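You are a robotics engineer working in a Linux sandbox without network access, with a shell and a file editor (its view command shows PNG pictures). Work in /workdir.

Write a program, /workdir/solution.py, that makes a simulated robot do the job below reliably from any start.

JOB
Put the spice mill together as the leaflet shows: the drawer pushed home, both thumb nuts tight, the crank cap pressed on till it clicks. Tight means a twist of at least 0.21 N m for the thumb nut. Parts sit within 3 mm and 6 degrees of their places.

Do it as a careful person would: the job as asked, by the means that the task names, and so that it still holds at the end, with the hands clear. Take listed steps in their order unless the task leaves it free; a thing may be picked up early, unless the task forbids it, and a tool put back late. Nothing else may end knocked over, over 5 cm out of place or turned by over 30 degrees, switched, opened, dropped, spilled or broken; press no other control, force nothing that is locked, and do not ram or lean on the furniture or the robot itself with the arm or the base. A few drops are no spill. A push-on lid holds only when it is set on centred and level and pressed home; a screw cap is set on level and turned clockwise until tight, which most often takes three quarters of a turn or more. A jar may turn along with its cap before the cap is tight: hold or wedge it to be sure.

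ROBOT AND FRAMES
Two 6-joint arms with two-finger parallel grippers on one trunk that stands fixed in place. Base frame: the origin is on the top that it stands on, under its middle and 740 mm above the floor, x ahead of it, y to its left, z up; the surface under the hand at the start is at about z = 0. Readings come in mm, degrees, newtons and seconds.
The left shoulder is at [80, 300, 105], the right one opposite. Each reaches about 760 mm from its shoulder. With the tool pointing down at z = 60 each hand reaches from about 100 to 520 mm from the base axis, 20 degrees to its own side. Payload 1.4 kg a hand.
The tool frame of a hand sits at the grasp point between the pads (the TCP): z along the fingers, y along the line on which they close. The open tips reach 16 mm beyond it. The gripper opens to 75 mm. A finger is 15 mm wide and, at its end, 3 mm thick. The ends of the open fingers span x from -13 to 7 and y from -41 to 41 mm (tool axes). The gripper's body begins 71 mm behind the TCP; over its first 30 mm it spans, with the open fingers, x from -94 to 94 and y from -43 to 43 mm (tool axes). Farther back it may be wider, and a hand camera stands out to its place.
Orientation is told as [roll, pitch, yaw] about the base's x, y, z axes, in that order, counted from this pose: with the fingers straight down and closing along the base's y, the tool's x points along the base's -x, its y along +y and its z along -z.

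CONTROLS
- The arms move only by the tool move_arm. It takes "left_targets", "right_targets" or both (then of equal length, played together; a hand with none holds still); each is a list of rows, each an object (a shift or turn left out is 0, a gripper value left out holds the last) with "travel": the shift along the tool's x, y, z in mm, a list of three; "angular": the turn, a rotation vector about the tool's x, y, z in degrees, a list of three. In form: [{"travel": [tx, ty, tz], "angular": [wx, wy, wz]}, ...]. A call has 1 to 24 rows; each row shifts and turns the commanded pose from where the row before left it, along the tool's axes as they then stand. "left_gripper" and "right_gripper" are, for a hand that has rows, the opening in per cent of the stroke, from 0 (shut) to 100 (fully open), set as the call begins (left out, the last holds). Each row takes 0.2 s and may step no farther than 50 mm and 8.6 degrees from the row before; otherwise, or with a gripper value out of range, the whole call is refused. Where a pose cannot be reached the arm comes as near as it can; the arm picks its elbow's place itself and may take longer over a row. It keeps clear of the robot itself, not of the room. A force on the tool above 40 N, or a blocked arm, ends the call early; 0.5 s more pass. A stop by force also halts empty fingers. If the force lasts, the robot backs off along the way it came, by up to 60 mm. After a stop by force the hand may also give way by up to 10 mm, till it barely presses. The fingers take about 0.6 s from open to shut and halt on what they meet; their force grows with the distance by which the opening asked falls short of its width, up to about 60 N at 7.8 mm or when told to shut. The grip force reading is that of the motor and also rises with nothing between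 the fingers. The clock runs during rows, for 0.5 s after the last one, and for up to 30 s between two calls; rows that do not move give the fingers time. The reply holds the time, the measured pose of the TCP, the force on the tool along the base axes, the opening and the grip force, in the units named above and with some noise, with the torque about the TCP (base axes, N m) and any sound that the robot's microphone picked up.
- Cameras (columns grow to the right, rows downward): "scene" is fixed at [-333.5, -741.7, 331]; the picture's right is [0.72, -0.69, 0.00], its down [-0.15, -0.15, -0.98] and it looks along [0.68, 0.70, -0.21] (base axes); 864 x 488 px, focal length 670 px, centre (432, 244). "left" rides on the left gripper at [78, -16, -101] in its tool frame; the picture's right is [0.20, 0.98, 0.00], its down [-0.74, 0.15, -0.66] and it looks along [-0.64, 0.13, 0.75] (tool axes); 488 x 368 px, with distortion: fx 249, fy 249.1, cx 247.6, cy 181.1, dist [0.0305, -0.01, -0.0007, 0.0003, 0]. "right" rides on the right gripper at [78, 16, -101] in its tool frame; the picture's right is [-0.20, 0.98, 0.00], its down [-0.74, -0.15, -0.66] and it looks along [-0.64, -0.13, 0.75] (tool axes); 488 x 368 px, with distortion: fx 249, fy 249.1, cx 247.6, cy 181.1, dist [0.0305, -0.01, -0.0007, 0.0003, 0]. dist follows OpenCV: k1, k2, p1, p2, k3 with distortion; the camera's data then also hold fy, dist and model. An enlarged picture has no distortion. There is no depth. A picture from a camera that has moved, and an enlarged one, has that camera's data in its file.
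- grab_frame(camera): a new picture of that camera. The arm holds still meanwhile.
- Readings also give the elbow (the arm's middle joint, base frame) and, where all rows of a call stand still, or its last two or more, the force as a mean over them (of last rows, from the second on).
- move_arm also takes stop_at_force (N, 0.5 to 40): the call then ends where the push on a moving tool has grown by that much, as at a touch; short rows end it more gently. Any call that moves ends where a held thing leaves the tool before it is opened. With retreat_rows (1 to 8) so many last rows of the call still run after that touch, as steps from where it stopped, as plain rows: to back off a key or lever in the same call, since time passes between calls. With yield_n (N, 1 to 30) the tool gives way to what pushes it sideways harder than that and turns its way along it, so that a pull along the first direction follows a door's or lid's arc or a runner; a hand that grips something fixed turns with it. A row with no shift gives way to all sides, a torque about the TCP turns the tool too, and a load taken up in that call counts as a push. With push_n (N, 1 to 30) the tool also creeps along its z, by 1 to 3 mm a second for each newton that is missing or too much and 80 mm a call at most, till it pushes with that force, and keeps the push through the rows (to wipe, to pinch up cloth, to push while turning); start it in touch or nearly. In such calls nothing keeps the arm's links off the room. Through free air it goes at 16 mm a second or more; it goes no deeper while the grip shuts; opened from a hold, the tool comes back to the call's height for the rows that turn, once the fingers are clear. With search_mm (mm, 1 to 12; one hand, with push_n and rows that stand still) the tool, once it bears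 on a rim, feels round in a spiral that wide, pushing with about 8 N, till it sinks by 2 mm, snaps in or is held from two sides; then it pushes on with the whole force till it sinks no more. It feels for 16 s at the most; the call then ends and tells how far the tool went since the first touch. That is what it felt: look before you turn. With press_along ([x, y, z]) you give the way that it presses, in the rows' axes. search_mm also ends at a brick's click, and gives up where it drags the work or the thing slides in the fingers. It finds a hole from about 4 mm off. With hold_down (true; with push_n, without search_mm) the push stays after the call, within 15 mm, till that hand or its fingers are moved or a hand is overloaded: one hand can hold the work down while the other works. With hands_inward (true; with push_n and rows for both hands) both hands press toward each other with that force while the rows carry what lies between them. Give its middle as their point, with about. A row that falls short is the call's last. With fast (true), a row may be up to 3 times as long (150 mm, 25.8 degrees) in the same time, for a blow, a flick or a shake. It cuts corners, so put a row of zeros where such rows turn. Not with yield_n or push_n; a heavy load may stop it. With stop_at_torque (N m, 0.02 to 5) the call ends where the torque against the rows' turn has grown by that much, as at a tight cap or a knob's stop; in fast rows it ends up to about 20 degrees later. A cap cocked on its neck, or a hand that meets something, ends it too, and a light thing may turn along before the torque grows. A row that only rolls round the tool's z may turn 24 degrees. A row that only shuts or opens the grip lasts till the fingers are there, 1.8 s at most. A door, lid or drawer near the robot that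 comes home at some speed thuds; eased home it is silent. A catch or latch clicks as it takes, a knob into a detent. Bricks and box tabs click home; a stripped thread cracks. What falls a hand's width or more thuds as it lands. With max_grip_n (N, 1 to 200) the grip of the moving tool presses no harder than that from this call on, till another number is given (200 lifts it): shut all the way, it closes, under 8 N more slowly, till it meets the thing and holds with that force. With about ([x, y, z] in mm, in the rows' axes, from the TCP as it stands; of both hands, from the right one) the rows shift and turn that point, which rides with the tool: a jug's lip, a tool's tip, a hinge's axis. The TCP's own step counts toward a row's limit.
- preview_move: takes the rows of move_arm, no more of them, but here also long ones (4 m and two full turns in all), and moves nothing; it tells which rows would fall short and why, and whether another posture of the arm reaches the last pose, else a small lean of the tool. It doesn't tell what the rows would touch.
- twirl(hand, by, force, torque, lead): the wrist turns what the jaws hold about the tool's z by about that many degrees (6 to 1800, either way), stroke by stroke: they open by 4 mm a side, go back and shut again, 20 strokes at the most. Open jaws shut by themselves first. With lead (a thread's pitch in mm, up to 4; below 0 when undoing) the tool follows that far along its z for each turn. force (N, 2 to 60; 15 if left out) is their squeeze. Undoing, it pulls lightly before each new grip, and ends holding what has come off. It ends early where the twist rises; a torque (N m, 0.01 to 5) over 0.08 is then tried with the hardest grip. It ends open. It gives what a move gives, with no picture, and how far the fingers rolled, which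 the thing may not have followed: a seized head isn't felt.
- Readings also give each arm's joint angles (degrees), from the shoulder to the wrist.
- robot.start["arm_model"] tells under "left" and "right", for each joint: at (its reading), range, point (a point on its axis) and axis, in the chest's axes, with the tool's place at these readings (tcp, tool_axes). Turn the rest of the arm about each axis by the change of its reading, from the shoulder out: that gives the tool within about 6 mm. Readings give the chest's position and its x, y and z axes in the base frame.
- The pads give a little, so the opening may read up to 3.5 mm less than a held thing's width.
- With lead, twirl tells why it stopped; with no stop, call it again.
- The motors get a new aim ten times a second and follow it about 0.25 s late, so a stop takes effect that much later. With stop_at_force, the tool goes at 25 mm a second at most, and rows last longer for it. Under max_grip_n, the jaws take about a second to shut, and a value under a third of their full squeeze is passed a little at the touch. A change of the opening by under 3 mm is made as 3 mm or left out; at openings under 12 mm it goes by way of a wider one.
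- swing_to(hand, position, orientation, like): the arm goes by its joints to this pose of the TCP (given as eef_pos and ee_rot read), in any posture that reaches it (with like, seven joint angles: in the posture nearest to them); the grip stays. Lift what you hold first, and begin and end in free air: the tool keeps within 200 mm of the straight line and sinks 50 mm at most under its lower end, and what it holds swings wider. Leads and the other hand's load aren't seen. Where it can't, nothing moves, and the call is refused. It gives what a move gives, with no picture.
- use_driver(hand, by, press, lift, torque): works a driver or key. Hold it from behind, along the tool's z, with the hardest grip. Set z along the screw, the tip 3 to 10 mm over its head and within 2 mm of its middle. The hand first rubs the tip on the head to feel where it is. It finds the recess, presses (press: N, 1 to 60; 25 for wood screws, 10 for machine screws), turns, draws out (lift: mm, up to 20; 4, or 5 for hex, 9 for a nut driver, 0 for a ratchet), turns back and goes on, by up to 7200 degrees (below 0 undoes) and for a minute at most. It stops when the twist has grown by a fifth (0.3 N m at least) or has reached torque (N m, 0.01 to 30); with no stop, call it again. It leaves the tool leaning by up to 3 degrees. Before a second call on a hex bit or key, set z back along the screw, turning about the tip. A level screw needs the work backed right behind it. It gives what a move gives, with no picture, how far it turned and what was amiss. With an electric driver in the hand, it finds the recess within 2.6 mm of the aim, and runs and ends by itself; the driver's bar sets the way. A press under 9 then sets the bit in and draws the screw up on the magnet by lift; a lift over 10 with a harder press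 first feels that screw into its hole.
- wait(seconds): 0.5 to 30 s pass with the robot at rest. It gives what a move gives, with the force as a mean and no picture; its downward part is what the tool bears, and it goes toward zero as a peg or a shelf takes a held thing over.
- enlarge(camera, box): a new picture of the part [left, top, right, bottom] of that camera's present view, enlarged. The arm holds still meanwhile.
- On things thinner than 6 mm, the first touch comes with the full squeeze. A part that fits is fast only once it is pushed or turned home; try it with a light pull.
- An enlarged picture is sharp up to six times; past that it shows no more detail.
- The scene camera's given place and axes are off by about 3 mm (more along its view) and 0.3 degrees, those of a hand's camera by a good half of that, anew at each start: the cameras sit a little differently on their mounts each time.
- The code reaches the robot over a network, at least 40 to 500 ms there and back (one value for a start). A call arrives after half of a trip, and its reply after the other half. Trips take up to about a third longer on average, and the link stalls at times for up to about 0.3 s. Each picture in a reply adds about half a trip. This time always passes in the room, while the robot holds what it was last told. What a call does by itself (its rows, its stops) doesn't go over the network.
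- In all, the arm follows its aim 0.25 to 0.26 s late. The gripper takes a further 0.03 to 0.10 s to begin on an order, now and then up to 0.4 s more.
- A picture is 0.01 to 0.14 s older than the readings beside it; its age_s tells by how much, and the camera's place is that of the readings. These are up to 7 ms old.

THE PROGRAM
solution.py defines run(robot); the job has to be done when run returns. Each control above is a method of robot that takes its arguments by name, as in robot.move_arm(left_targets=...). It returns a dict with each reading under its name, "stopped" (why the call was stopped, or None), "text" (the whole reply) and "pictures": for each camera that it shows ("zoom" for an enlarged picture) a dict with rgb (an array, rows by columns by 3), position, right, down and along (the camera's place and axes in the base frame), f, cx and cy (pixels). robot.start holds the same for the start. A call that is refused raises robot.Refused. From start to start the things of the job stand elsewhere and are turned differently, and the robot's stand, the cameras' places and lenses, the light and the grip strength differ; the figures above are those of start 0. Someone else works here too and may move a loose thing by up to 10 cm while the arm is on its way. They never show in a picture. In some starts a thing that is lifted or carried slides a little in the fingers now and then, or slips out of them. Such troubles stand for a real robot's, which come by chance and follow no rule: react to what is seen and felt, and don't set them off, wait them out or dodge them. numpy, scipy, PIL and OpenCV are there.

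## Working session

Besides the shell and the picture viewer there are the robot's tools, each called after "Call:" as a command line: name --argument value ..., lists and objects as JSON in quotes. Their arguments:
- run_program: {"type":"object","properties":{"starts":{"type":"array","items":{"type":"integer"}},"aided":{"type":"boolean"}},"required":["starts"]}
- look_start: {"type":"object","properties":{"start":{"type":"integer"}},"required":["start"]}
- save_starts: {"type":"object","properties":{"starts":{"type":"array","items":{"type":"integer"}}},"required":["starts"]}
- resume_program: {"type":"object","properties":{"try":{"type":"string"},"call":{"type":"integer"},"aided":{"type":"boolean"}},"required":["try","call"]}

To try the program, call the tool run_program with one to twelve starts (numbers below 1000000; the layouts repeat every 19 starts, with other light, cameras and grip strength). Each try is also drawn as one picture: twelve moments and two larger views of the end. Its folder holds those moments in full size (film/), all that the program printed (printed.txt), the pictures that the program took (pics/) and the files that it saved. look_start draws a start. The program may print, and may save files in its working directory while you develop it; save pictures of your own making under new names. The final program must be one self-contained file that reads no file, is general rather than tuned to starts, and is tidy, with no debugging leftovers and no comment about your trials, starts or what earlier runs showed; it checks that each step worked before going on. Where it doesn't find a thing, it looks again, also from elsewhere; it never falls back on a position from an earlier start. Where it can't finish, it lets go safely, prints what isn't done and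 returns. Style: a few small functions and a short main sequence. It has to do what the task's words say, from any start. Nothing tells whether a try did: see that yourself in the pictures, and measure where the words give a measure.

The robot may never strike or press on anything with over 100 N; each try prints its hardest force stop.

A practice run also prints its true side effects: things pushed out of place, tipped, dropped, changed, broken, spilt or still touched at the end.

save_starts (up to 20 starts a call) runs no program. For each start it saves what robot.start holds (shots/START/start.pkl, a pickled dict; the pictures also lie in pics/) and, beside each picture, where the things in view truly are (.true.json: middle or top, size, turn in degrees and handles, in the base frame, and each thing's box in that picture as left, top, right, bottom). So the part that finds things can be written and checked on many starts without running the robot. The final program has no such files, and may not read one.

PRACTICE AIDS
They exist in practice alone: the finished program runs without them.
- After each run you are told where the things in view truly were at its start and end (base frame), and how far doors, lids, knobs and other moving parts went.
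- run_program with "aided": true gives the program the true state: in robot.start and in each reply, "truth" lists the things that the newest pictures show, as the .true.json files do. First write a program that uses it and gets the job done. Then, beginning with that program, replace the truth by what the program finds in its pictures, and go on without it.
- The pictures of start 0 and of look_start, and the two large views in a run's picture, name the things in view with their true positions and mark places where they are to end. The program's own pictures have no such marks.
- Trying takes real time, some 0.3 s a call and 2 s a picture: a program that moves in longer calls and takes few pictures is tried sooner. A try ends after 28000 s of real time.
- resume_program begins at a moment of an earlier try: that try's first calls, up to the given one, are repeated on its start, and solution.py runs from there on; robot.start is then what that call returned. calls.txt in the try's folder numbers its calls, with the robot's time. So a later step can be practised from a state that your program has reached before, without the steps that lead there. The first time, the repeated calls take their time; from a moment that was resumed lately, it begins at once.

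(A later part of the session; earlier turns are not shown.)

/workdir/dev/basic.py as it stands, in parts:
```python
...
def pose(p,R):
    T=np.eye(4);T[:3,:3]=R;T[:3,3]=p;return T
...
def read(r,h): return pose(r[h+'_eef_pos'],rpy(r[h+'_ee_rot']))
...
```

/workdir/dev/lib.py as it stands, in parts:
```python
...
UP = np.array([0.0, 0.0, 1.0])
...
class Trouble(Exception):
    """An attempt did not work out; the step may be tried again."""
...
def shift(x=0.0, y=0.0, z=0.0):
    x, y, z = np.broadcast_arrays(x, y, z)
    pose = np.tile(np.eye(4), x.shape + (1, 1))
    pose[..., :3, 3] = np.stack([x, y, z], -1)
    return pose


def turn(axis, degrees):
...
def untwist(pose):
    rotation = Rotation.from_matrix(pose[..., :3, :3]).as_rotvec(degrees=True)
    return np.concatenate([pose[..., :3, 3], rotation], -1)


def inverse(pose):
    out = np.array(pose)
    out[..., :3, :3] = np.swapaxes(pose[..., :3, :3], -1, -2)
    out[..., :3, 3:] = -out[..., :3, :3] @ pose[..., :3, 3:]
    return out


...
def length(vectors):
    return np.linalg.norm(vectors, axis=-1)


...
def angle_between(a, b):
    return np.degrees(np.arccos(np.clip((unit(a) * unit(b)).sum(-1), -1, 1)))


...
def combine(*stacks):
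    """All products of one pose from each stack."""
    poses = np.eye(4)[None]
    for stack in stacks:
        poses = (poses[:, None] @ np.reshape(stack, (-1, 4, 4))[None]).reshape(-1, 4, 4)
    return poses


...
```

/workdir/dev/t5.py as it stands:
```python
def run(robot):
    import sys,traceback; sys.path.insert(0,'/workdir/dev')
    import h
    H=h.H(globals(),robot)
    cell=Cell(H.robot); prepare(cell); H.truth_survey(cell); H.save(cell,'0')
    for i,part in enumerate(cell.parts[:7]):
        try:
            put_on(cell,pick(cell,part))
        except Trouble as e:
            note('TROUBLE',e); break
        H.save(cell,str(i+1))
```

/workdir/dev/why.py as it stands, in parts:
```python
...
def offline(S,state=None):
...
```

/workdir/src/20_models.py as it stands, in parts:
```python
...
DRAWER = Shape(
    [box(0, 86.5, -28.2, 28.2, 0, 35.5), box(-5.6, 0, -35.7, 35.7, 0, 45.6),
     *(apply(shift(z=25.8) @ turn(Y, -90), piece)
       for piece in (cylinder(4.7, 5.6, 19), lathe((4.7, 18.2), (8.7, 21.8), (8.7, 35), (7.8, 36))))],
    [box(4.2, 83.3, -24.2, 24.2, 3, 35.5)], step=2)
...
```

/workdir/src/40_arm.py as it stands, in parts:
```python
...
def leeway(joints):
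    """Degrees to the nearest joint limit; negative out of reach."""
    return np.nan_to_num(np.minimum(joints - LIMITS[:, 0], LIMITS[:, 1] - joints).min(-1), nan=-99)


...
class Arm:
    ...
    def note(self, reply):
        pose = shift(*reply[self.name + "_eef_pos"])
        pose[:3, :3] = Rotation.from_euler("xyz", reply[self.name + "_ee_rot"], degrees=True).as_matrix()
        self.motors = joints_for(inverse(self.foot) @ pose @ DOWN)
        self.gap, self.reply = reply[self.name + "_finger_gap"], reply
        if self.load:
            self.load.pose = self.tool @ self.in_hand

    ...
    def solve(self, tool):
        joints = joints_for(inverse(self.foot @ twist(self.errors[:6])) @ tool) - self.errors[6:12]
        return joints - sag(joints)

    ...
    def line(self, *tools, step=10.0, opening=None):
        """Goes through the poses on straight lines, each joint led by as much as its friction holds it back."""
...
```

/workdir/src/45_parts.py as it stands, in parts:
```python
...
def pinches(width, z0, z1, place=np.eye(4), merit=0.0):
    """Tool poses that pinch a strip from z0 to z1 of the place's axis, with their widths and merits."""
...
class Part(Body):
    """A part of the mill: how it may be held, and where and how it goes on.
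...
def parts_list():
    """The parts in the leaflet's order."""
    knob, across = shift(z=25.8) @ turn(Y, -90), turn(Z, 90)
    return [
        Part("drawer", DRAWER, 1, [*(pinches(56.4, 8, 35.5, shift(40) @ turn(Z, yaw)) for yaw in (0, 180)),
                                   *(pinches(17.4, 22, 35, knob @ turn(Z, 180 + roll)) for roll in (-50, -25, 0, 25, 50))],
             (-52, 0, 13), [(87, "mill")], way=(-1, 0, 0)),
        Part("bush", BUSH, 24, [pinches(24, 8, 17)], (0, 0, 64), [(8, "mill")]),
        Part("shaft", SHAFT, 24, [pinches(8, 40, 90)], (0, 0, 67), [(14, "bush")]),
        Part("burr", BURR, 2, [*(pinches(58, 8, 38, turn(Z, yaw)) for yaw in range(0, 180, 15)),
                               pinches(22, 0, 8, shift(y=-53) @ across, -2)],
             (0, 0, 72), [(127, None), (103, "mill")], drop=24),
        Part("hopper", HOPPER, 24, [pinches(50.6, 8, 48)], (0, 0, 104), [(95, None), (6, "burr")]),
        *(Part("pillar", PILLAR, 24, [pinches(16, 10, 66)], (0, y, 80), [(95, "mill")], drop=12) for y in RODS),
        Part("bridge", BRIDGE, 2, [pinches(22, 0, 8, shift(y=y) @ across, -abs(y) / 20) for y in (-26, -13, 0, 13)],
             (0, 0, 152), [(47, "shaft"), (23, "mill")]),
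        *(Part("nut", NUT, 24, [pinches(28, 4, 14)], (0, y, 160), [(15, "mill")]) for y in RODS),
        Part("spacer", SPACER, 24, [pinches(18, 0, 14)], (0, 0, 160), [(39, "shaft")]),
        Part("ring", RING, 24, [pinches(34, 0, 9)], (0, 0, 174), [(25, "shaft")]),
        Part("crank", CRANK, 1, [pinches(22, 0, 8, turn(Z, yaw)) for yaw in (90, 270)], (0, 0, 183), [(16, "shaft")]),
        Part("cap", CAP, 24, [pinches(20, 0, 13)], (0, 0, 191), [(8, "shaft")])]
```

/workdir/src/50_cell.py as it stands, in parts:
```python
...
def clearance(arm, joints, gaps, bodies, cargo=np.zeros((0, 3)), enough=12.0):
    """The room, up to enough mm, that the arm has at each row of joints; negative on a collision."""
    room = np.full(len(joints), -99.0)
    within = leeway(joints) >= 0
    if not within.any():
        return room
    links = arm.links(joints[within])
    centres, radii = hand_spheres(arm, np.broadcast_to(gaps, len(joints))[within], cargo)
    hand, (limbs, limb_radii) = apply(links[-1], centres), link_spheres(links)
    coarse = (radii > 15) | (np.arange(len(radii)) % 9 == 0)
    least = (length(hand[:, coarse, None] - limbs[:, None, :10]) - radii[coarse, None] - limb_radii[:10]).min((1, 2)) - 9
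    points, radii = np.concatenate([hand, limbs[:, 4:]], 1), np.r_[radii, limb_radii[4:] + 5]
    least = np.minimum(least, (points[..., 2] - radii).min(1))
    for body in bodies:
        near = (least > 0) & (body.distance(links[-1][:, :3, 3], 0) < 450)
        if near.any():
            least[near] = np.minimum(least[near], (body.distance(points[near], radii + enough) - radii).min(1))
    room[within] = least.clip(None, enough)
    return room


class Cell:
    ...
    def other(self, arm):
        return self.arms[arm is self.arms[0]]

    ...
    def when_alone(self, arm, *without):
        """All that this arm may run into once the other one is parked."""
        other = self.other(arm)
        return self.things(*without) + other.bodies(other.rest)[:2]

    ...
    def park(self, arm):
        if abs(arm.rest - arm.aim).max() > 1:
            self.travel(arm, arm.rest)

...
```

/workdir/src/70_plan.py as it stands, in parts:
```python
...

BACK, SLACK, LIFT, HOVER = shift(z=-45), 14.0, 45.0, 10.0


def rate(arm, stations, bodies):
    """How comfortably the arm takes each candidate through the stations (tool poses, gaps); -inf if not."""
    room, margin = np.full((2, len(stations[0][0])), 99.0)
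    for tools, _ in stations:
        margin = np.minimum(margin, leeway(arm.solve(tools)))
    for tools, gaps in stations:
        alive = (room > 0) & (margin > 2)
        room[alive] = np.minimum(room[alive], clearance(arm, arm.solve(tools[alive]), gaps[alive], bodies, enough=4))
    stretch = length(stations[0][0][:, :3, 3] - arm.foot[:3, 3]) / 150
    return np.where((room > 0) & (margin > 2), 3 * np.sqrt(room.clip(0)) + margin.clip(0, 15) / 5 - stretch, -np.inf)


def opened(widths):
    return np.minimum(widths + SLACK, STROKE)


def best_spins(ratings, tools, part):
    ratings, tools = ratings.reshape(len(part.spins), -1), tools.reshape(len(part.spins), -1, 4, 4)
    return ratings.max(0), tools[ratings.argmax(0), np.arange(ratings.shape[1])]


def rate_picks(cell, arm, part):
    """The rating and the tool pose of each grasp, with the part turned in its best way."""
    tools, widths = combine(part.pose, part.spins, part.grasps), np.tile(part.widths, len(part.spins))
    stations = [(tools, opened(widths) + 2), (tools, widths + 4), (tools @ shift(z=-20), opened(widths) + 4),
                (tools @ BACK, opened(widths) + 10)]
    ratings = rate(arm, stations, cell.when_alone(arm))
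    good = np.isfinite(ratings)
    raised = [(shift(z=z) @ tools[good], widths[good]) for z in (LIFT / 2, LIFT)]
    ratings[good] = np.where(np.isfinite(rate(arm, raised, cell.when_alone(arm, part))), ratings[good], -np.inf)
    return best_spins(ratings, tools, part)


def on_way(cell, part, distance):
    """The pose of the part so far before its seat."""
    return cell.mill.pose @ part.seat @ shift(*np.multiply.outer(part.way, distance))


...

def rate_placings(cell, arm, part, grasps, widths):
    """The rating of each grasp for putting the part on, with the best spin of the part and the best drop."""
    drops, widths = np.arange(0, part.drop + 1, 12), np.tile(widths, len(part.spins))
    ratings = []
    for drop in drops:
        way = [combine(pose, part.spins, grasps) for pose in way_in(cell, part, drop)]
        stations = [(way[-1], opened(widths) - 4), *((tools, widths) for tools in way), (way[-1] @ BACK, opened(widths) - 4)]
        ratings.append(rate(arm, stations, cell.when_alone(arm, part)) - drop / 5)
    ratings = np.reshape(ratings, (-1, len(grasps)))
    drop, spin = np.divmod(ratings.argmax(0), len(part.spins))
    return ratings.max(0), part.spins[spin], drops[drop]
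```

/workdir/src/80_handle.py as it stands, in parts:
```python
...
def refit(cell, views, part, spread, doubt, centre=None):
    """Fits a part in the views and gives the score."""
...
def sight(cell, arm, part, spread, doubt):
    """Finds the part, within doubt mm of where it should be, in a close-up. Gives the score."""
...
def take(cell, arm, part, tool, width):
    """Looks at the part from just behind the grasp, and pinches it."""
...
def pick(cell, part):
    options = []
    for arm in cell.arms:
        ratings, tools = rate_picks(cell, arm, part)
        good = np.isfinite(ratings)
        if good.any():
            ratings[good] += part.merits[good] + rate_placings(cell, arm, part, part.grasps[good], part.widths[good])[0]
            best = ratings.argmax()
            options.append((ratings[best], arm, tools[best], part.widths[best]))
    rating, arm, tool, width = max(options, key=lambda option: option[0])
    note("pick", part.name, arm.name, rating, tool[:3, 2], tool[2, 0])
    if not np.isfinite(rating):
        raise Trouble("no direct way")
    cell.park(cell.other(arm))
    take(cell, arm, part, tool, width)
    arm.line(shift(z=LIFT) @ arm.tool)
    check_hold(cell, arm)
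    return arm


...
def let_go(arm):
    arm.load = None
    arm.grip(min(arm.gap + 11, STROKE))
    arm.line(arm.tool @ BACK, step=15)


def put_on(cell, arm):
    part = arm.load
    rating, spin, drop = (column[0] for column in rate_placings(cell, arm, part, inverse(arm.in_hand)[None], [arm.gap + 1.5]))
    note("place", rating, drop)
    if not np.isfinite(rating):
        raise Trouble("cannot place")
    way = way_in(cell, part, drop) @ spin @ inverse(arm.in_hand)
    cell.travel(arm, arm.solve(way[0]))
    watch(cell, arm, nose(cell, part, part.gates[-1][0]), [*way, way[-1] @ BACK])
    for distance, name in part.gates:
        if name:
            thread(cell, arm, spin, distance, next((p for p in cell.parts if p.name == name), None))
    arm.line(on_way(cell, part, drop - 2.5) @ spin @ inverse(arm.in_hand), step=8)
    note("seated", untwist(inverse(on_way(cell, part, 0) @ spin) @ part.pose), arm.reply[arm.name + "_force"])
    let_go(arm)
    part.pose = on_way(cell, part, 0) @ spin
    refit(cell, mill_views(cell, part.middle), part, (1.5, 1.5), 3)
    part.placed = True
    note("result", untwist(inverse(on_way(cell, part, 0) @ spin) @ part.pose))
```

```bash
cd /workdir; python3 - <<'E'
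p='/workdir/src/50_cell.py'; s=open(p).read()
s=s.replace("near = (least > 0) &","near = (least > -3) &")
open(p,'w').write(s)
p='/workdir/src/45_parts.py'; s=open(p).read()
a=s.index('        Part("drawer"'); b=s.index('        Part("bush"')
s=s[:a]+'''        Part("drawer", DRAWER, 1, [*(pinches(56.4, 8, 35.5, shift(16) @ turn(Z, yaw)) for yaw in (0, 180)),
                                   *(pinches(9.8, 20, 35.5, shift(-0.7, y) @ turn(Z, yaw), -2)
                                     for y, yaw in ((-17, 90), (17, 270))),
                                   *(pinches(17.4, 22, 35, knob @ turn(Z, yaw)) for yaw in (150, 180, 210))],
             (-52, 0, 13), [(87, "mill")], drop=48, way=(-1, 0, 0)),
'''+s[b:]
open(p,'w').write(s)
p='/workdir/src/70_plan.py'; s=open(p).read()
a=s.index('def rate('); b=s.index('def opened')
s=s[:a]+'''def rate(arm, stations, bodies, spare=0.0):
    """How comfortably the arm takes each candidate through the stations (tool poses, gaps); -inf if not."""
    room, margin = np.full((2, len(stations[0][0])), 99.0)
    for tools, _ in stations:
        margin = np.minimum(margin, leeway(arm.solve(tools)) - 2)
    for tools, gaps in stations:
        alive = np.minimum(room, margin) > spare
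        room[alive] = np.minimum(room[alive], clearance(arm, arm.solve(tools[alive]), gaps[alive], bodies, enough=4))
    stretch = length(stations[0][0][:, :3, 3] - arm.foot[:3, 3]) / 150
    ratings = 3 * np.sqrt(abs(room - spare)) + margin.clip(0, 15) / 5 - stretch
    return np.where(np.minimum(room, margin) > spare, ratings, -np.inf)


'''+s[b:]
a=s.index('def best_spins'); b=s.index('def on_way')
s=s[:a]+'''def rate_picks(cell, arm, part, carry):
    """The rating and the best tool pose of each grasp, for taking the part through the motions of carry."""
    tools, widths = combine(part.pose, part.spins, part.grasps), np.tile(part.widths, len(part.spins))
    stations = [(tools, opened(widths) + 2), (tools, widths + 4), (tools @ shift(z=-20), opened(widths) + 4),
                (tools @ BACK, opened(widths) + 10)]
    ratings = rate(arm, stations, cell.when_alone(arm))
    good = np.isfinite(ratings)
    carried = rate(arm, [(motion @ tools[good], widths[good] + 6) for motion in carry], cell.when_alone(arm, part))
    ratings[good] = np.minimum(ratings[good], carried)
    ratings, tools = ratings.reshape(len(part.spins), -1), tools.reshape(len(part.spins), -1, 4, 4)
    return ratings.max(0) + part.merits, tools[ratings.argmax(0), np.arange(len(part.grasps))]


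'''+s[b:]
s=s.replace("def rate_placings(cell, arm, part, grasps, widths):","def rate_placings(cell, arm, part, grasps, widths, spare=0.0):").replace("cell.when_alone(arm, part)) - drop / 5)","cell.when_alone(arm, part), spare) - drop / 8)")
s=s.replace('''BACK, SLACK, LIFT, HOVER = shift(z=-45), 14.0, 45.0, 10.0''','''BACK, LIFT, SLACK, HOVER = shift(z=-45), shift(z=[22, 45]), 14.0, 10.0''')
open(p,'w').write(s)
p='/workdir/src/80_handle.py'; s=open(p).read()
s=s.replace("rate_picks(cell, arm, part)","rate_picks(cell, arm, part, LIFT)").replace("ratings[good] += part.merits[good] + rate_pl","ratings[good] += rate_pl")
s=s.replace("arm.line(shift(z=LIFT) @ arm.tool)","arm.line(LIFT[-1] @ arm.tool)").replace("[arm.gap + 1.5]))","[arm.gap + 1.5], -1.5))")
s=s.replace('''    part.pose = on_way(cell, part, 0) @ spin
    refit(cell, mill_views''','''    part.pose = on_way(cell, part, drop * (part.way[2] == 0)) @ spin
    refit(cell, mill_views''')
s+='''    if distance_to_go(cell, part) > 2:
        push_home(cell, part)


def distance_to_go(cell, part):
    return (inverse(on_way(cell, part, 0)) @ part.pose)[:3, 3] @ part.way


def shove(cell, part, carry):
    """Pinches a part that is on the mill, takes it through the motions and lets it go."""
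    options = [(*rate_picks(cell, arm, part, carry), arm) for arm in cell.arms]
    ratings, tools, arm = max(options, key=lambda option: option[0].max())
    note("shove", part.name, arm.name, ratings.max(), tools[ratings.argmax()][:3, 2])
    if not np.isfinite(ratings.max()):
        raise Trouble(f"no hand can get at the {part.name}")
    cell.park(cell.other(arm))
    take(cell, arm, part, tools[ratings.argmax()], part.widths[ratings.argmax()])
    arm.line(*carry @ arm.tool, step=8)
    note("shoved", untwist(inverse(on_way(cell, part, 0)) @ part.pose), arm.reply[arm.name + "_force"])
    let_go(arm)
    return arm


def push_home(cell, part):
    way = cell.mill.pose[:3, :3] @ part.way
    arm = shove(cell, part, shift(*np.outer(-way, np.linspace(0, distance_to_go(cell, part) + 2.5, 3)[1:])))
    sight(cell, arm, part, (2, 1), 4)
    note("result", untwist(inverse(on_way(cell, part, 0)) @ part.pose))
'''
open(p,'w').write(s)
E
python3 dev/build.py dev/t5.py; cat > /tmp/p.py <<'E'
import sys; sys.path.insert(0,'/workdir/dev')
from why import *
names=sys.argv[1].split(',')
for s in map(int,sys.argv[2:]):
    cell=offline(s); print('start',s,dbg.MILLXY[s])
    for p in cell.parts:
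        t0=time.process_time(); txt=''
        if p.name in names:
          for arm in cell.arms:
            known=p.pose is not None and not 5<p.t['tilt']<170
            pk=rate_picks(cell,arm,p,LIFT)[0] if known else np.full(len(p.grasps),-np.inf)
            pl,_,dr=rate_placings(cell,arm,p,p.grasps,p.widths)
            tot=pk+pl; g=tot.argmax(); G=p.grasps[g]
            txt+=f' | {arm.name[0]} {np.isfinite(pk).sum() if known else -1} {np.isfinite(pl).sum()} {np.isfinite(tot).sum()}'
            if np.isfinite(tot[g]): txt+=f' [{pk[g]:.1f} {pl[g]:.1f} w{p.widths[g]} {angle_between(G[:3,2],-UP):.0f}{"dn" if G[2,0]<0 else "up"} drop {dr[g]}]'
            if p.name=='drawer':
                P=p.pose; p.pose=on_way(cell,p,48); txt+=f' push {rate_picks(cell,arm,p,shift([25,50]))[0].max():.1f}'; p.pose=P
          print(f' {p.name} {time.process_time()-t0:.1f}s',txt)
        p.pose=cell.mill.pose@p.seat
E
(python3 /tmp/p.py drawer 0 1 2 3 4 5 6 7 8 > /tmp/o1.txt &  python3 /tmp/p.py drawer 9 10 11 12 13 14 15 16 17 18 > /tmp/o2.txt; wait); cat /tmp/o1.txt /tmp/o2.txt | paste - -
```

```text
1149 lines
start 0 (337.5, 10)	 drawer 11.7s  | l 156 132 16 [12.4 -0.5 w17.4 0dn drop 24] push 12.8 | r 0 135 0 push 12.5
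start 1 (337.5, 110)	 drawer 17.4s  | l 102 287 62 [15.2 7.2 w17.4 48dn drop 0] push 15.3 | r 0 333 0 push 14.0
start 2 (387.5, 110)	 drawer 15.1s  | l 17 396 0 push 15.1 | r 0 374 0 push 13.8
start 3 (387.5, -40)	 drawer 13.7s  | l 239 314 88 [13.9 6.1 w17.4 30dn drop 0] push 14.3 | r 3 259 0 push 14.7
start 4 (387.5, 10)	 drawer 11.3s  | l 204 227 42 [13.9 4.1 w17.4 41up drop 0] push 14.5 | r 0 242 0 push 14.4
start 5 (387.5, 110)	 drawer 14.3s  | l 94 394 0 push 15.1 | r 0 374 0 push 13.8
start 6 (387.5, 10)	 drawer 10.6s  | l 113 227 6 [10.1 -2.0 w17.4 12up drop 48] push 14.5 | r 0 243 0 push 14.4
start 7 (387.5, 10)	 drawer 10.7s  | l 135 231 18 [10.5 0.6 w17.4 18up drop 24] push 14.5 | r 0 243 0 push 14.4
start 8 (387.5, -190)	 drawer 10.8s  | l 160 178 6 [9.4 4.7 w17.4 46up drop 0] push 13.3 | r 174 294 48 [12.9 7.1 w17.4 30dn drop 0] push 15.1
start 9 (387.5, -190)	 drawer 10.6s  | l 107 172 16 [12.0 -0.1 w17.4 30dn drop 24] push 13.3 | r 48 299 0 push 15.1
start 10 (387.5, -190)	 drawer 11.1s  | l 120 180 36 [13.3 2.5 w17.4 31up drop 0] push 13.3 | r 130 301 79 [13.9 7.2 w17.4 50dn drop 0] push 15.1
start 11 (387.5, 60)	 drawer 14.8s  | l 106 278 0 push 14.8 | r 0 343 0 push 14.1
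start 12 (387.5, 60)	 drawer 15.0s  | l 141 289 16 [12.2 3.7 w17.4 35up drop 0] push 14.8 | r 0 343 0 push 14.1
start 13 (387.5, -90)	 drawer 15.9s  | l 129 369 43 [11.9 3.0 w17.4 32up drop 0] push 14.0 | r 25 401 25 [12.6 6.8 w17.4 50dn drop 0] push 15.0
start 14 (387.5, -40)	 drawer 12.0s  | l 26 322 9 [11.3 1.8 w17.4 41dn drop 12] push 14.3 | r 0 251 0 push 14.7
start 15 (387.5, 110)	 drawer 13.3s  | l 246 384 121 [14.9 6.9 w17.4 54dn drop 0] push 15.1 | r 0 374 0 push 13.8
start 16 (387.5, 110)	 drawer 13.8s  | l 182 394 28 [13.6 5.5 w17.4 18dn drop 12] push 15.1 | r 15 381 0 push 13.8
start 17 (387.5, 10)	 drawer 12.9s  | l 267 224 73 [13.6 6.2 w17.4 24dn drop 0] push 14.5 | r 0 241 0 push 14.4
start 18 (387.5, 110)	 drawer 14.8s  | l 234 371 149 [15.1 6.9 w17.4 54dn drop 0] push 15.1 | r 0 374 0 push 13.8
```

```bash
cd /workdir; ls; ls dev src; wc -l src/*.py dev/*.py; cat dev/t5.py; cat dev/h.py
```

```text
dev
pics
runs
shots
solution.py
src
start0
tt.py
dev:
__pycache__
armdata.pkl
armfit.py
armfit2.py
armfit3.py
basic.py
build.py
cal0.py
cat.py
dbg.py
h.py
lib.py
metro.py
metro2.py
mill0.py
millfit.pkl
show.py
t1.py
t2.py
t3.py
t4.py
t5.py
t6.py
truth.py
truth_0.pkl
truth_4.pkl
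view.py
vis0.py
why.py

src:
10_geometry.py
20_models.py
30_vision.py
40_arm.py
45_parts.py
50_cell.py
60_calibrate.py
70_plan.py
80_handle.py
   196 src/10_geometry.py
    65 src/20_models.py
   135 src/30_vision.py
   188 src/40_arm.py
    57 src/45_parts.py
   160 src/50_cell.py
   102 src/60_calibrate.py
    59 src/70_plan.py
   187 src/80_handle.py
    40 dev/armfit.py
    24 dev/armfit2.py
    21 dev/armfit3.py
    91 dev/basic.py
     7 dev/build.py
    10 dev/cal0.py
     6 dev/cat.py
    40 dev/dbg.py
    39 dev/h.py
  1149 dev/lib.py
    32 dev/metro.py
    66 dev/metro2.py
     7 dev/mill0.py
     9 dev/show.py
    21 dev/t1.py
    48 dev/t2.py
    16 dev/t3.py
    13 dev/t4.py
    11 dev/t5.py
    23 dev/t6.py
    19 dev/truth.py
    11 dev/view.py
   118 dev/vis0.py
    34 dev/why.py
  3004 total
def run(robot):
    import sys,traceback; sys.path.insert(0,'/workdir/dev')
    import h
    H=h.H(globals(),robot)
    cell=Cell(H.robot); prepare(cell); H.truth_survey(cell); H.save(cell,'0')
    for i,part in enumerate(cell.parts[:7]):
        try:
            put_on(cell,pick(cell,part))
        except Trouble as e:
            note('TROUBLE',e); break
        H.save(cell,str(i+1))
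"practice harness"
import sys,time,types,pickle,os,glob,json
import numpy as np, cv2
import dbg, truth
class H:
    def __init__(s,G,robot):
        s.G=G; s.L=types.SimpleNamespace(**G); s.robot=dbg.Spy(robot); s.n=0; s.S=dbg.startno(); s.t0=time.time(); s.log=open('notes.txt','w'); s.base=0; s.quiet=()
        G['note']=s.note
    def note(s,*a,views=None,part=None,fit=None,others=()):
        f=lambda x:(f'{x:.2f}' if isinstance(x,(float,np.floating)) else np.array2string(np.asarray(x,float),precision=1,suppress_small=True,separator=' ').replace('  ',' ') if isinstance(x,(np.ndarray,list,tuple)) else str(x))
        t=f'{s.base+s.robot.calls} '+' '.join(map(f,a))
        if views is not None:
            L=s.L; b=L.Body(part.shape,fit.motion@part.pose)
            dbg.sheet([dbg.up(v,dbg.overlay(L,v,[b],others=others,col=(0,255,255))) for v in views],len(views),f'fit{s.base+s.robot.calls:04d}_{part.name}.jpg')
        print(t,file=s.log,flush=True)
    def save(s,cell,tag):
        st=dict(calls=s.base+s.robot.calls,mill=cell.mill.pose,boards=[b.pose for b in cell.boards],unseen=cell.unseen.pose,
          parts=[{k:v for k,v in vars(p).items() if k in('pose','placed','seat')} for p in cell.parts],
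          arms=[{**{k:v for k,v in vars(a).items() if k not in('robot','load','reply')},'load':cell.parts.index(a.load) if a.load else None} for a in cell.arms])
        pickle.dump(st,open(f'state_{tag}.pkl','wb')); s.note('== saved',tag,f'cpu {time.process_time():.0f} real {time.time()-s.t0:.0f} clock',cell.arms[0].reply.get('clock'))
    def load(s,path):
        st=pickle.load(open(path,'rb')); L=s.L; s.base=st['calls']
        s.robot.start=dict(s.robot.start,pictures={n:a['lens'] for n,a in zip(('left','right'),st['arms'])})
        cell=L.Cell(s.robot); cell.mill.pose=cell.backdrop.pose=st['mill']; cell.unseen.pose=st['unseen']
        for b,p in zip(cell.boards,st['boards']): b.pose=p
        for p,d in zip(cell.parts,st['parts']): p.pose,p.placed=d['pose'],d['placed']
        for a,d in zip(cell.arms,st['arms']):
            vars(a).update(d); a.load=None if d['load'] is None else cell.parts[d['load']]
        return cell
    def truth_survey(s,cell):
        L=s.L; W=dbg.to_mine(L,cell)
        for arm,sg in zip(cell.arms,(1,-1)):
            for x in (220,450):
                try: cell.look_from(arm,np.array([x,cell.mill.pose[1,3]+sg*300,10.]),(200,380),lambda w:w[:,2]); arm.picture()
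                except L.Trouble: pass
            cell.park(arm)
        pickle.dump(s.robot.truth,open(f'/workdir/dev/truth_{s.S%19}.pkl','wb'))
        truth.seed(L,cell,s.robot.truth,W); cell.unseen.pose=None
        s.note('missing',*[p.name for p in cell.parts if p.pose is None],'tilted',*[p.name for p in cell.parts if p.pose is not None and 5<p.t['tilt']<170])
```

```bash
cd /workdir; cat src/10_geometry.py src/20_models.py src/30_vision.py
```

```text
"""Puts the spice mill together with two arms and their hand cameras.

The arms are calibrated on the mill body, the parts are found by fitting their models to picture
edges, and each part is then picked, measured in the hand, lined up, put in place and checked.
Units are mm and degrees; poses are 4 x 4 matrices in the base frame, often stacked in arrays.
"""
import cv2
import numpy as np
from scipy.optimize import least_squares
from scipy.spatial import ConvexHull
from scipy.spatial.transform import Rotation

X, Y, Z = 0, 1, 2
UP = np.array([0.0, 0.0, 1.0])
RANDOM = np.random.default_rng(0)


class Trouble(Exception):
    """An attempt did not work out; the step may be tried again."""


# ---------------------------------------------------------------- geometry

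def shift(x=0.0, y=0.0, z=0.0):
    x, y, z = np.broadcast_arrays(x, y, z)
    pose = np.tile(np.eye(4), x.shape + (1, 1))
    pose[..., :3, 3] = np.stack([x, y, z], -1)
    return pose


def turn(axis, degrees):
    angle = np.radians(degrees)
    pose = np.tile(np.eye(4), np.shape(angle) + (1, 1))
    i, j = (axis + 1) % 3, (axis + 2) % 3
    pose[..., i, i] = pose[..., j, j] = np.cos(angle)
    pose[..., j, i], pose[..., i, j] = np.sin(angle), -np.sin(angle)
    return pose


def twist(motion, centre=(0, 0, 0)):
    """The pose that turns about centre by the rotation vector motion[3:] and shifts by motion[:3]."""
    pose = np.eye(4)
    pose[:3, :3] = Rotation.from_rotvec(motion[3:], degrees=True).as_matrix()
    pose[:3, 3] = np.add(motion[:3], centre) - pose[:3, :3] @ centre
    return pose


def untwist(pose):
    rotation = Rotation.from_matrix(pose[..., :3, :3]).as_rotvec(degrees=True)
    return np.concatenate([pose[..., :3, 3], rotation], -1)


def inverse(pose):
    out = np.array(pose)
    out[..., :3, :3] = np.swapaxes(pose[..., :3, :3], -1, -2)
    out[..., :3, 3:] = -out[..., :3, :3] @ pose[..., :3, 3:]
    return out


def apply(pose, points):
    points = np.asarray(points, float)
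    if points.ndim == 1:
        return pose[..., :3, :3] @ points + pose[..., :3, 3]
    return points @ np.swapaxes(pose[..., :3, :3], -1, -2) + pose[..., None, :3, 3]


def length(vectors):
    return np.linalg.norm(vectors, axis=-1)


def unit(vectors):
    return vectors / (length(vectors)[..., None] + 1e-12)


def angle_between(a, b):
    return np.degrees(np.arccos(np.clip((unit(a) * unit(b)).sum(-1), -1, 1)))


def swing(a, b, centre=(0, 0, 0)):
    """The least turn about centre that takes direction a to direction b."""
    return twist(np.r_[0, 0, 0, unit(np.cross(a, b) + 1e-9) * angle_between(a, b)], centre)


def combine(*stacks):
    """All products of one pose from each stack."""
    poses = np.eye(4)[None]
    for stack in stacks:
        poses = (poses[:, None] @ np.reshape(stack, (-1, 4, 4))[None]).reshape(-1, 4, 4)
    return poses


def box(x0, x1, y0, y1, z0, z1):
    return np.array([(x, y, z) for x in (x0, x1) for y in (y0, y1) for z in (z0, z1)], float)


def lathe(*profile, x=0.0, y=0.0):
    """Corners of a convex turned piece, from pairs of radius and height."""
    angles = np.radians(np.arange(0, 360, 10))
    return np.concatenate([np.c_[x + r * np.cos(angles), y + r * np.sin(angles), np.full(36, z)]
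                           for r, z in profile])


def cylinder(radius, z0, z1, x=0.0, y=0.0):
    return lathe((radius, z0), (radius, z1), x=x, y=y)


class Shape:
    """Convex pieces less convex bores, with points along the edges that a camera may see."""

    def __init__(self, pieces, bores=(), step=1.5):
        self.pieces = list(pieces)
        hulls = [ConvexHull(corners) for corners in [*pieces, *bores]]
        planes = [np.unique(hull.equations.round(6) + 0.0, axis=0) for hull in hulls]
        self.solids, self.bores = planes[:len(pieces)], planes[len(pieces):]
        corners = np.concatenate(self.pieces)
        self.low, self.high = corners.min(0), corners.max(0)
        self.middle, self.size = (self.low + self.high) / 2, length(self.high - self.low)
        rows = np.concatenate([self.edge_rows(hull, i >= len(pieces), step) for i, hull in enumerate(hulls)])
        rows = rows[abs(self.distance(rows[:, :3])) < 0.05]
        self.points, self.tangents, self.face_a, self.face_b = np.split(rows[:, :12], 4, axis=1)
        self.in_bore, self.sharp = rows[:, 12] > 0, (self.face_a * self.face_b).sum(1) < 0.85

    @staticmethod
    def edge_rows(hull, is_bore, step):
        rows, normals = [], hull.equations[:, :3]
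        for i, neighbours in enumerate(hull.neighbors):
            for corner, j in enumerate(neighbours):
                if i < j and normals[i] @ normals[j] < (0.85 if is_bore else 0.99999):
                    a, b = hull.points[np.delete(hull.simplices[i], corner)]
                    count = max(1, round(length(b - a) / step))
                    rest = np.r_[unit(b - a), normals[i], normals[j], is_bore]
                    along = (np.arange(count)[:, None] + 0.5) / count
                    rows.append(np.c_[a + (b - a) * along, np.tile(rest, (count, 1))])
        return np.concatenate(rows)

    def distance(self, points):
        def outside(planes):
            return (points @ planes[:, :3].T + planes[:, 3]).max(1)
        distance = np.min([outside(planes) for planes in self.solids], 0)
        for planes in self.bores:
            distance = np.maximum(distance, -outside(planes))
        return distance

    def hides(self, eye, points, grow=-0.12):
        """Which of the points the shape hides from the eye."""
        def span(planes, grow):
            rate = (points - eye) @ planes[:, :3].T + 1e-12
            meet = -(planes[:, :3] @ eye + planes[:, 3] - grow) / rate
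            return np.where(rate < 0, meet, 0).max(1).clip(0), np.where(rate > 0, meet, 1).min(1).clip(None, 1)
        gaps = [span(planes, -grow) for planes in self.bores]
        hidden = np.zeros(len(points), bool)
        for planes in self.solids:
            enter, leave = span(planes, grow)
            for gap_start, gap_end in gaps + gaps:
                enter = np.where((gap_start <= enter) & (gap_end > enter), gap_end, enter)
            hidden |= enter < leave
        return hidden

    def outline(self, eye, most=700):
        """Indices of the edge points that show as lines from the eye."""
        front_a, front_b = (((eye - self.points) * face).sum(1) > 0 for face in (self.face_a, self.face_b))
        index = np.flatnonzero(self.in_bore | (front_a != front_b) | (self.sharp & front_a))
        index = index[np.linspace(0, len(index) - 1, min(most, len(index))).astype(int)]
        return index[~self.hides(eye, self.points[index])]

    def cloud(self, spacing):
        """Points spread over the edges, for collision tests."""
        return self.points[np.unique((self.points / spacing).round(), axis=0, return_index=True)[1]]


class Body:
    """A shape at a pose."""

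    def __init__(self, shape, pose):
        self.shape, self.pose = shape, pose

    @property
    def middle(self):
        return apply(self.pose, self.shape.middle)

    def distance(self, points, within=60.0):
        """Distance of the points from the body, exact only when it is less than within."""
        local = apply(inverse(self.pose), points)
        distance = np.maximum(self.shape.low - local, local - self.shape.high).max(-1)
        near = distance < within
        if near.any():
            distance[near] = self.shape.distance(local[near])
        return distance

    def hides(self, eye, points, grow=-0.12):
        back = inverse(self.pose)
        rays = unit(points - eye)
        near = length(np.cross(self.middle - eye, rays)) < self.shape.size / 2 + abs(grow)
        if near.any():
            near[near] = self.shape.hides(apply(back, eye), apply(back, points[near]), grow)
        return near


# ---------------------------------------------------------------- models

ROD_Y, ROD_TOP, SHAFT_TOP, DECK, BOARD_TOP = 48.0, 175.0, 199.0, 72.0, 12.0
RODS = (ROD_Y, -ROD_Y)


def drum(radius, z0, z1, bevel=0.5):
    return lathe((radius - bevel, z0), (radius, z0 + bevel), (radius, z1 - bevel), (radius - bevel, z1))


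def mouth(radius, z, depth):
    """The chamfer of a bore that goes on from height z in the direction of depth."""
    return lathe((radius + abs(depth), z), (radius, z + depth))


def tube(radius, bore, height):
    return Shape([drum(radius, 0, height)], [cylinder(bore, 0, height), mouth(bore, 0, 1), mouth(bore, height, -1)])


MILL = Shape(
    [box(-54.9, 54.9, -65.9, 65.9, 62.2, DECK), box(-94.4, 60.9, -71.4, 71.4, 3.2, 11.3),
     box(-51.4, 51.4, 30.5, 61.7, 11.3, 62.2), box(-51.4, 51.4, -61.7, -30.5, 11.3, 62.2),
     box(-50.75, -36.6, -35.2, 35.2, 71, DECK + 0.04), *(cylinder(2.75, DECK, ROD_TOP - 0.3, y=y) for y in RODS)],
    [cylinder(7.05, 62.2, DECK), *(cylinder(2.6, 62.2, DECK, x=x) for x in (15.5, -15.5))], step=2)
DRAWER = Shape(
    [box(0, 86.5, -28.2, 28.2, 0, 35.5), box(-5.6, 0, -35.7, 35.7, 0, 45.6),
     *(apply(shift(z=25.8) @ turn(Y, -90), piece)
       for piece in (cylinder(4.7, 5.6, 19), lathe((4.7, 18.2), (8.7, 21.8), (8.7, 35), (7.8, 36))))],
    [box(4.2, 83.3, -24.2, 24.2, 3, 35.5)], step=2)
BUSH = Shape([drum(6.5, 0, 9), drum(12, 8, 17)], [cylinder(4.3, 0, 17), mouth(4.3, 17, -1.2)], step=1)
SHAFT = Shape([lathe((2.7, 0), (4, 1.7), (4, 14)), lathe((16, 14), (6.6, 36)), cylinder(4, 36, 115.5),
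               cylinder(3.4, 115.5, 122), lathe((2.45, 122), (2.45, 130.7), (1.5, 132))], step=1)
SQUARE = Shape([cylinder(4, 105, 115.5), box(-2.85, 2.85, -2.85, 2.85, 115.5, 122)], step=0.4)
BURR = Shape([drum(29, 0, 38), box(-11, 11, -60, 60, 0, 8)],
             [cylinder(19.9, 0, 38), cylinder(26, 32, 38), *(cylinder(3.75, 0, 8, y=y) for y in RODS)])
HOPPER = Shape([drum(25.3, 0, 48)], [cylinder(22.1, 0, 48)])
PILLAR, SPACER, RING = tube(8, 3.5, 72), tube(9, 4.5, 14), tube(17, 4.5, 9)
BRIDGE = Shape([box(-11, 11, -60, 60, 0, 8)], [cylinder(4.5, 0, 8), *(cylinder(3.5, 0, 8, y=y) for y in RODS)])
NUT = Shape([drum(8, 0, 5), drum(14, 4, 14)], [cylinder(3.3, 0, 14), mouth(3.3, 0, 1), mouth(3.3, 14, -1)], step=1)
CRANK = Shape([box(-11, 11, -11, 11, 0, 8), box(-7, 7, -77, -10, 0, 8), cylinder(5, 8, 16, y=-69.3),
               lathe((5, 14.5), (11.7, 26), (11.7, 34.6), (10.7, 37.8), (3.8, 42), y=-69.3)],
              [box(-3.3, 3.3, -3.3, 3.3, 0, 8)])
CAP = Shape([lathe((9.5, 0), (10, 0.5), (10, 13), (5, 17))], [cylinder(2.9, 0, 9), mouth(2.9, 0, 1)], step=1)

BOARD = box(-145, 145, -120, 120, 2, BOARD_TOP)
BURR_BOARD = Shape([BOARD, cylinder(11.6, BOARD_TOP, 20.3, -90, -70), cylinder(9, BOARD_TOP, 28, 90, -70)], step=4)
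PARTS_BOARD = Shape([BOARD, *(box(x - 20, x + 20, y - 3.8, y + 3.8, BOARD_TOP, 20)
                              for x, y in ((-100, 60), (-100, 0), (35, 55), (35, -5))),
                     *(cylinder(2.75, BOARD_TOP, 40, 100, y) for y in (-20, -80))], step=4)
UNSEEN = Shape([box(110, 600, -750, 750, 0, 150)], step=99)
BACKDROP = Shape([np.array([(x + 0.5 * z, y, z) for x in (140, 400) for y in (-600, 600) for z in (0, 330)])], step=99)
STAND = Shape([cylinder(58, 0, 120), np.r_[cylinder(32, 90, 100), cylinder(32, 540, 550, x=-160)],
               *(box(12, 108, y - 112, y + 112, 0, 22) for y in (300, -300))], step=99)

FINGER_Z, FINGER_BACK, FINGER_THICK = (-80, -50, -33, -10, 16), (-98, -98, -60, -30, -6), (25, 25, 18, 7, 2.2)
FINGER_RIBS = [box(x, 6, 0, thick, z, z) for z, x, thick in zip(FINGER_Z, FINGER_BACK, FINGER_THICK)]
FINGERS = [Shape([np.concatenate(ribs) * (1, side, 1) for ribs in (FINGER_RIBS[:4], FINGER_RIBS[3:])], step=99)
           for side in (1, -1)]
PALM = Shape([box(-98, 7, -43, 43, -90, -57)], step=99)
LIMBS = [Shape(pieces, step=99) for pieces in (
    [box(-70, 50, -50, 50, -105, 50)], [box(-45, 45, -45, 45, -264, 45)],
    [np.r_[box(-92, -12, -40, 40, -250, -215), box(-42, 42, -42, 42, 0, 42)]], [box(-110, 42, -42, 42, -74, 42)],
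    [cylinder(38, -205, -90, x=-44), box(-108, 0, -24, 24, -124, -90), box(0, 108, -38, 38, -132, -84)])]


# ---------------------------------------------------------------- pictures

def camera_pose(picture):
    left, _, right = np.linalg.svd(np.c_[picture["right"], picture["down"], picture["along"]])
    pose = shift(*picture["position"])
    pose[:3, :3] = left @ right
    return pose


class View:
    """A picture without distortion, the pose of its camera, and the hand that blocks part of it."""

    def __init__(self, picture, pose, blockers=()):
        self.pose, self.blockers, self.rgb = pose, list(blockers), picture["rgb"]
        self.focal = np.array([picture["f"], picture.get("fy", picture["f"])])
        self.centre = np.array([picture["cx"], picture["cy"]]) - 0.5
        self.size = np.array(self.rgb.shape[1::-1])
        if "dist" in picture:
            matrix = np.c_[np.diag(self.focal), self.centre].tolist() + [[0, 0, 1]]
            self.rgb = cv2.undistort(self.rgb, np.array(matrix, float), np.array(picture["dist"], float))
        tone = np.log(cv2.GaussianBlur(self.rgb.astype(np.float32), (0, 0), 0.9) + 25)
        self.slopes = [cv2.Scharr(tone, -1, *order) / 32 for order in ((1, 0), (0, 1))]

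    @property
    def eye(self):
        return self.pose[:3, 3]

    def project(self, points):
        local = (points - self.eye) @ self.pose[:3, :3]
        return local[..., :2] / local[..., 2:].clip(1) * self.focal + self.centre

    def rays(self, pixels):
        flat = (pixels - self.centre) / self.focal
        return np.concatenate([flat, np.ones_like(flat[..., :1])], -1) @ self.pose[:3, :3].T

    def holds(self, pixels, border=3):
        return ((pixels > border) & (pixels < self.size - 1 - border)).all(-1)

    def sees(self, points, others=()):
        """Which points lie in the picture and are hidden neither by the hand nor by the others."""
        seen = self.holds(self.project(points))
        for body, grow in [(body, 0.8) for body in self.blockers] + [(body, -0.12) for body in others]:
            if seen.any():
                seen[seen] = ~body.hides(self.eye, points[seen], grow)
        return seen

    def edges(self, shape, pose, others=(), most=700):
        """Indices of the shape's edge points that this view shows."""
        index = shape.outline(apply(inverse(pose), self.eye), most)
        return index[self.sees(apply(pose, shape.points[index]), others)]

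    def lines(self, shape, pose, index):
        """Pixels of these edge points and the directions across their edges."""
        points = apply(pose, shape.points[index])
        pixels = self.project(points)
        along = unit(self.project(points + 0.1 * shape.tangents[index] @ pose[:3, :3].T) - pixels)
        return pixels, along[:, ::-1] * (-1, 1)

    def contrast(self, pixels, across):
        """How much the colour changes across, and not along, each edge at each of its pixels."""
        gx, gy = (cv2.remap(slope, pixels.astype(np.float32), None, cv2.INTER_LINEAR) for slope in self.slopes)
        nx, ny = across.astype(np.float32).T[:, :, None, None]
        return length(gx * nx + gy * ny) - 0.7 * length(gy * nx - gx * ny)

    def snap(self, pixels, across, reach):
        """The nearest clear edge for each pixel, with a weight."""
        steps = np.arange(-int(2 * reach + 2), int(2 * reach + 2) + 1)
        profile = self.contrast(pixels[:, None] + steps[:, None] * across[:, None], across)
        before, here, after = profile[:, :-2], profile[:, 1:-1], profile[:, 2:]
        strength = saturate(here) * ((here > before) & (here >= after) & (here > 0.008))
        best = np.arange(len(pixels)), (strength * np.exp(-0.5 * (steps[1:-1] / reach) ** 2)).argmax(1)
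        bend = np.minimum(before[best] - 2 * here[best] + after[best], -1e-9)
        offset = steps[1:-1][best[1]] + np.clip(0.5 * (before[best] - after[best]) / bend, -1, 1)
        return pixels + offset[:, None] * across, strength[best]


def saturate(contrast):
    contrast = contrast.clip(0)
    return contrast / (contrast + 0.03)


class Fit:
    """Moves bodies, as one, till their edges lie on those in the views.

    It gives the motion, a score from 0 to 1 and the information matrix of the motion about centre.
    spread is the expected shift and turn, and doubt is how far from the model edges are sought, in mm.
    """

    def __init__(self, views, bodies, centre, spread, doubt, others=()):
        prior = np.diag(1 / np.repeat(spread, 6 // len(spread)) ** 2.0)
        found, self.score, self.information = np.zeros(6), 0.0, prior
        widest = doubt * max(view.focal[0] / length(view.eye - centre) for view in views)
        for reach in [*np.geomspace(max(widest, 2), 1, 7), 1]:
            moved = [Body(body.shape, twist(found, centre) @ body.pose) for body in bodies]
            rows = [self.measure(view, body, [b for b in [*moved, *others] if b is not body], centre, reach)
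                    for view in views for body in moved]
            rows = np.concatenate(rows)
            if len(rows) < 12:
                break
            slope, miss, strength = rows[:, :6], rows[:, 6], rows[:, 7]
            for _ in range(4):
                weight = strength / (1 + (miss / (0.6 * reach)) ** 2) ** 2 / 4
                self.information = slope.T @ (slope * weight[:, None]) + prior
                step = -np.linalg.solve(self.information, slope.T @ (weight * miss) + prior @ found)
                found, miss = found + step, miss + slope @ step
            self.score = np.mean(strength * np.exp(-0.5 * miss ** 2))
        self.motion = twist(found, centre)

    @staticmethod
    def measure(view, body, others, centre, reach):
        index = view.edges(body.shape, body.pose, others)
        if not len(index):
            return np.zeros((0, 8))
        points = apply(body.pose, body.shape.points[index])
        pixels, across = view.lines(body.shape, body.pose, index)
        targets, strength = view.snap(pixels, across, reach)
        slope = np.stack([((view.project(points + d) - pixels) * across).sum(1) for d in np.eye(3) / 100], 1) * 100
        return np.c_[slope, np.radians(np.cross(points - centre, slope)), ((pixels - targets) * across).sum(1), strength]


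def slide(view, bodies, reach, others=()):
    """The best score, and its turn about the eye, when the bodies' edges are slid over the picture."""
    lines = [view.lines(body.shape, body.pose, view.edges(
        body.shape, body.pose, [b for b in [*bodies, *others] if b is not body], 400)) for body in bodies]
    pixels, across = (np.concatenate(column) for column in zip(*lines))
    if len(pixels) < 12:
        return 0.0, np.eye(4)
    steps = np.arange(-reach, reach + 1)
    offsets = np.stack(np.meshgrid(steps, steps), -1).reshape(-1, 2)
    scores = saturate(view.contrast(pixels[:, None] + offsets, across)).mean(0)
    scores = cv2.GaussianBlur(scores.reshape(len(steps), -1), (0, 0), 1).ravel()
    middle = pixels.mean(0)
    return scores.max(), swing(view.rays(middle), view.rays(middle + offsets[scores.argmax()]), view.eye)
```

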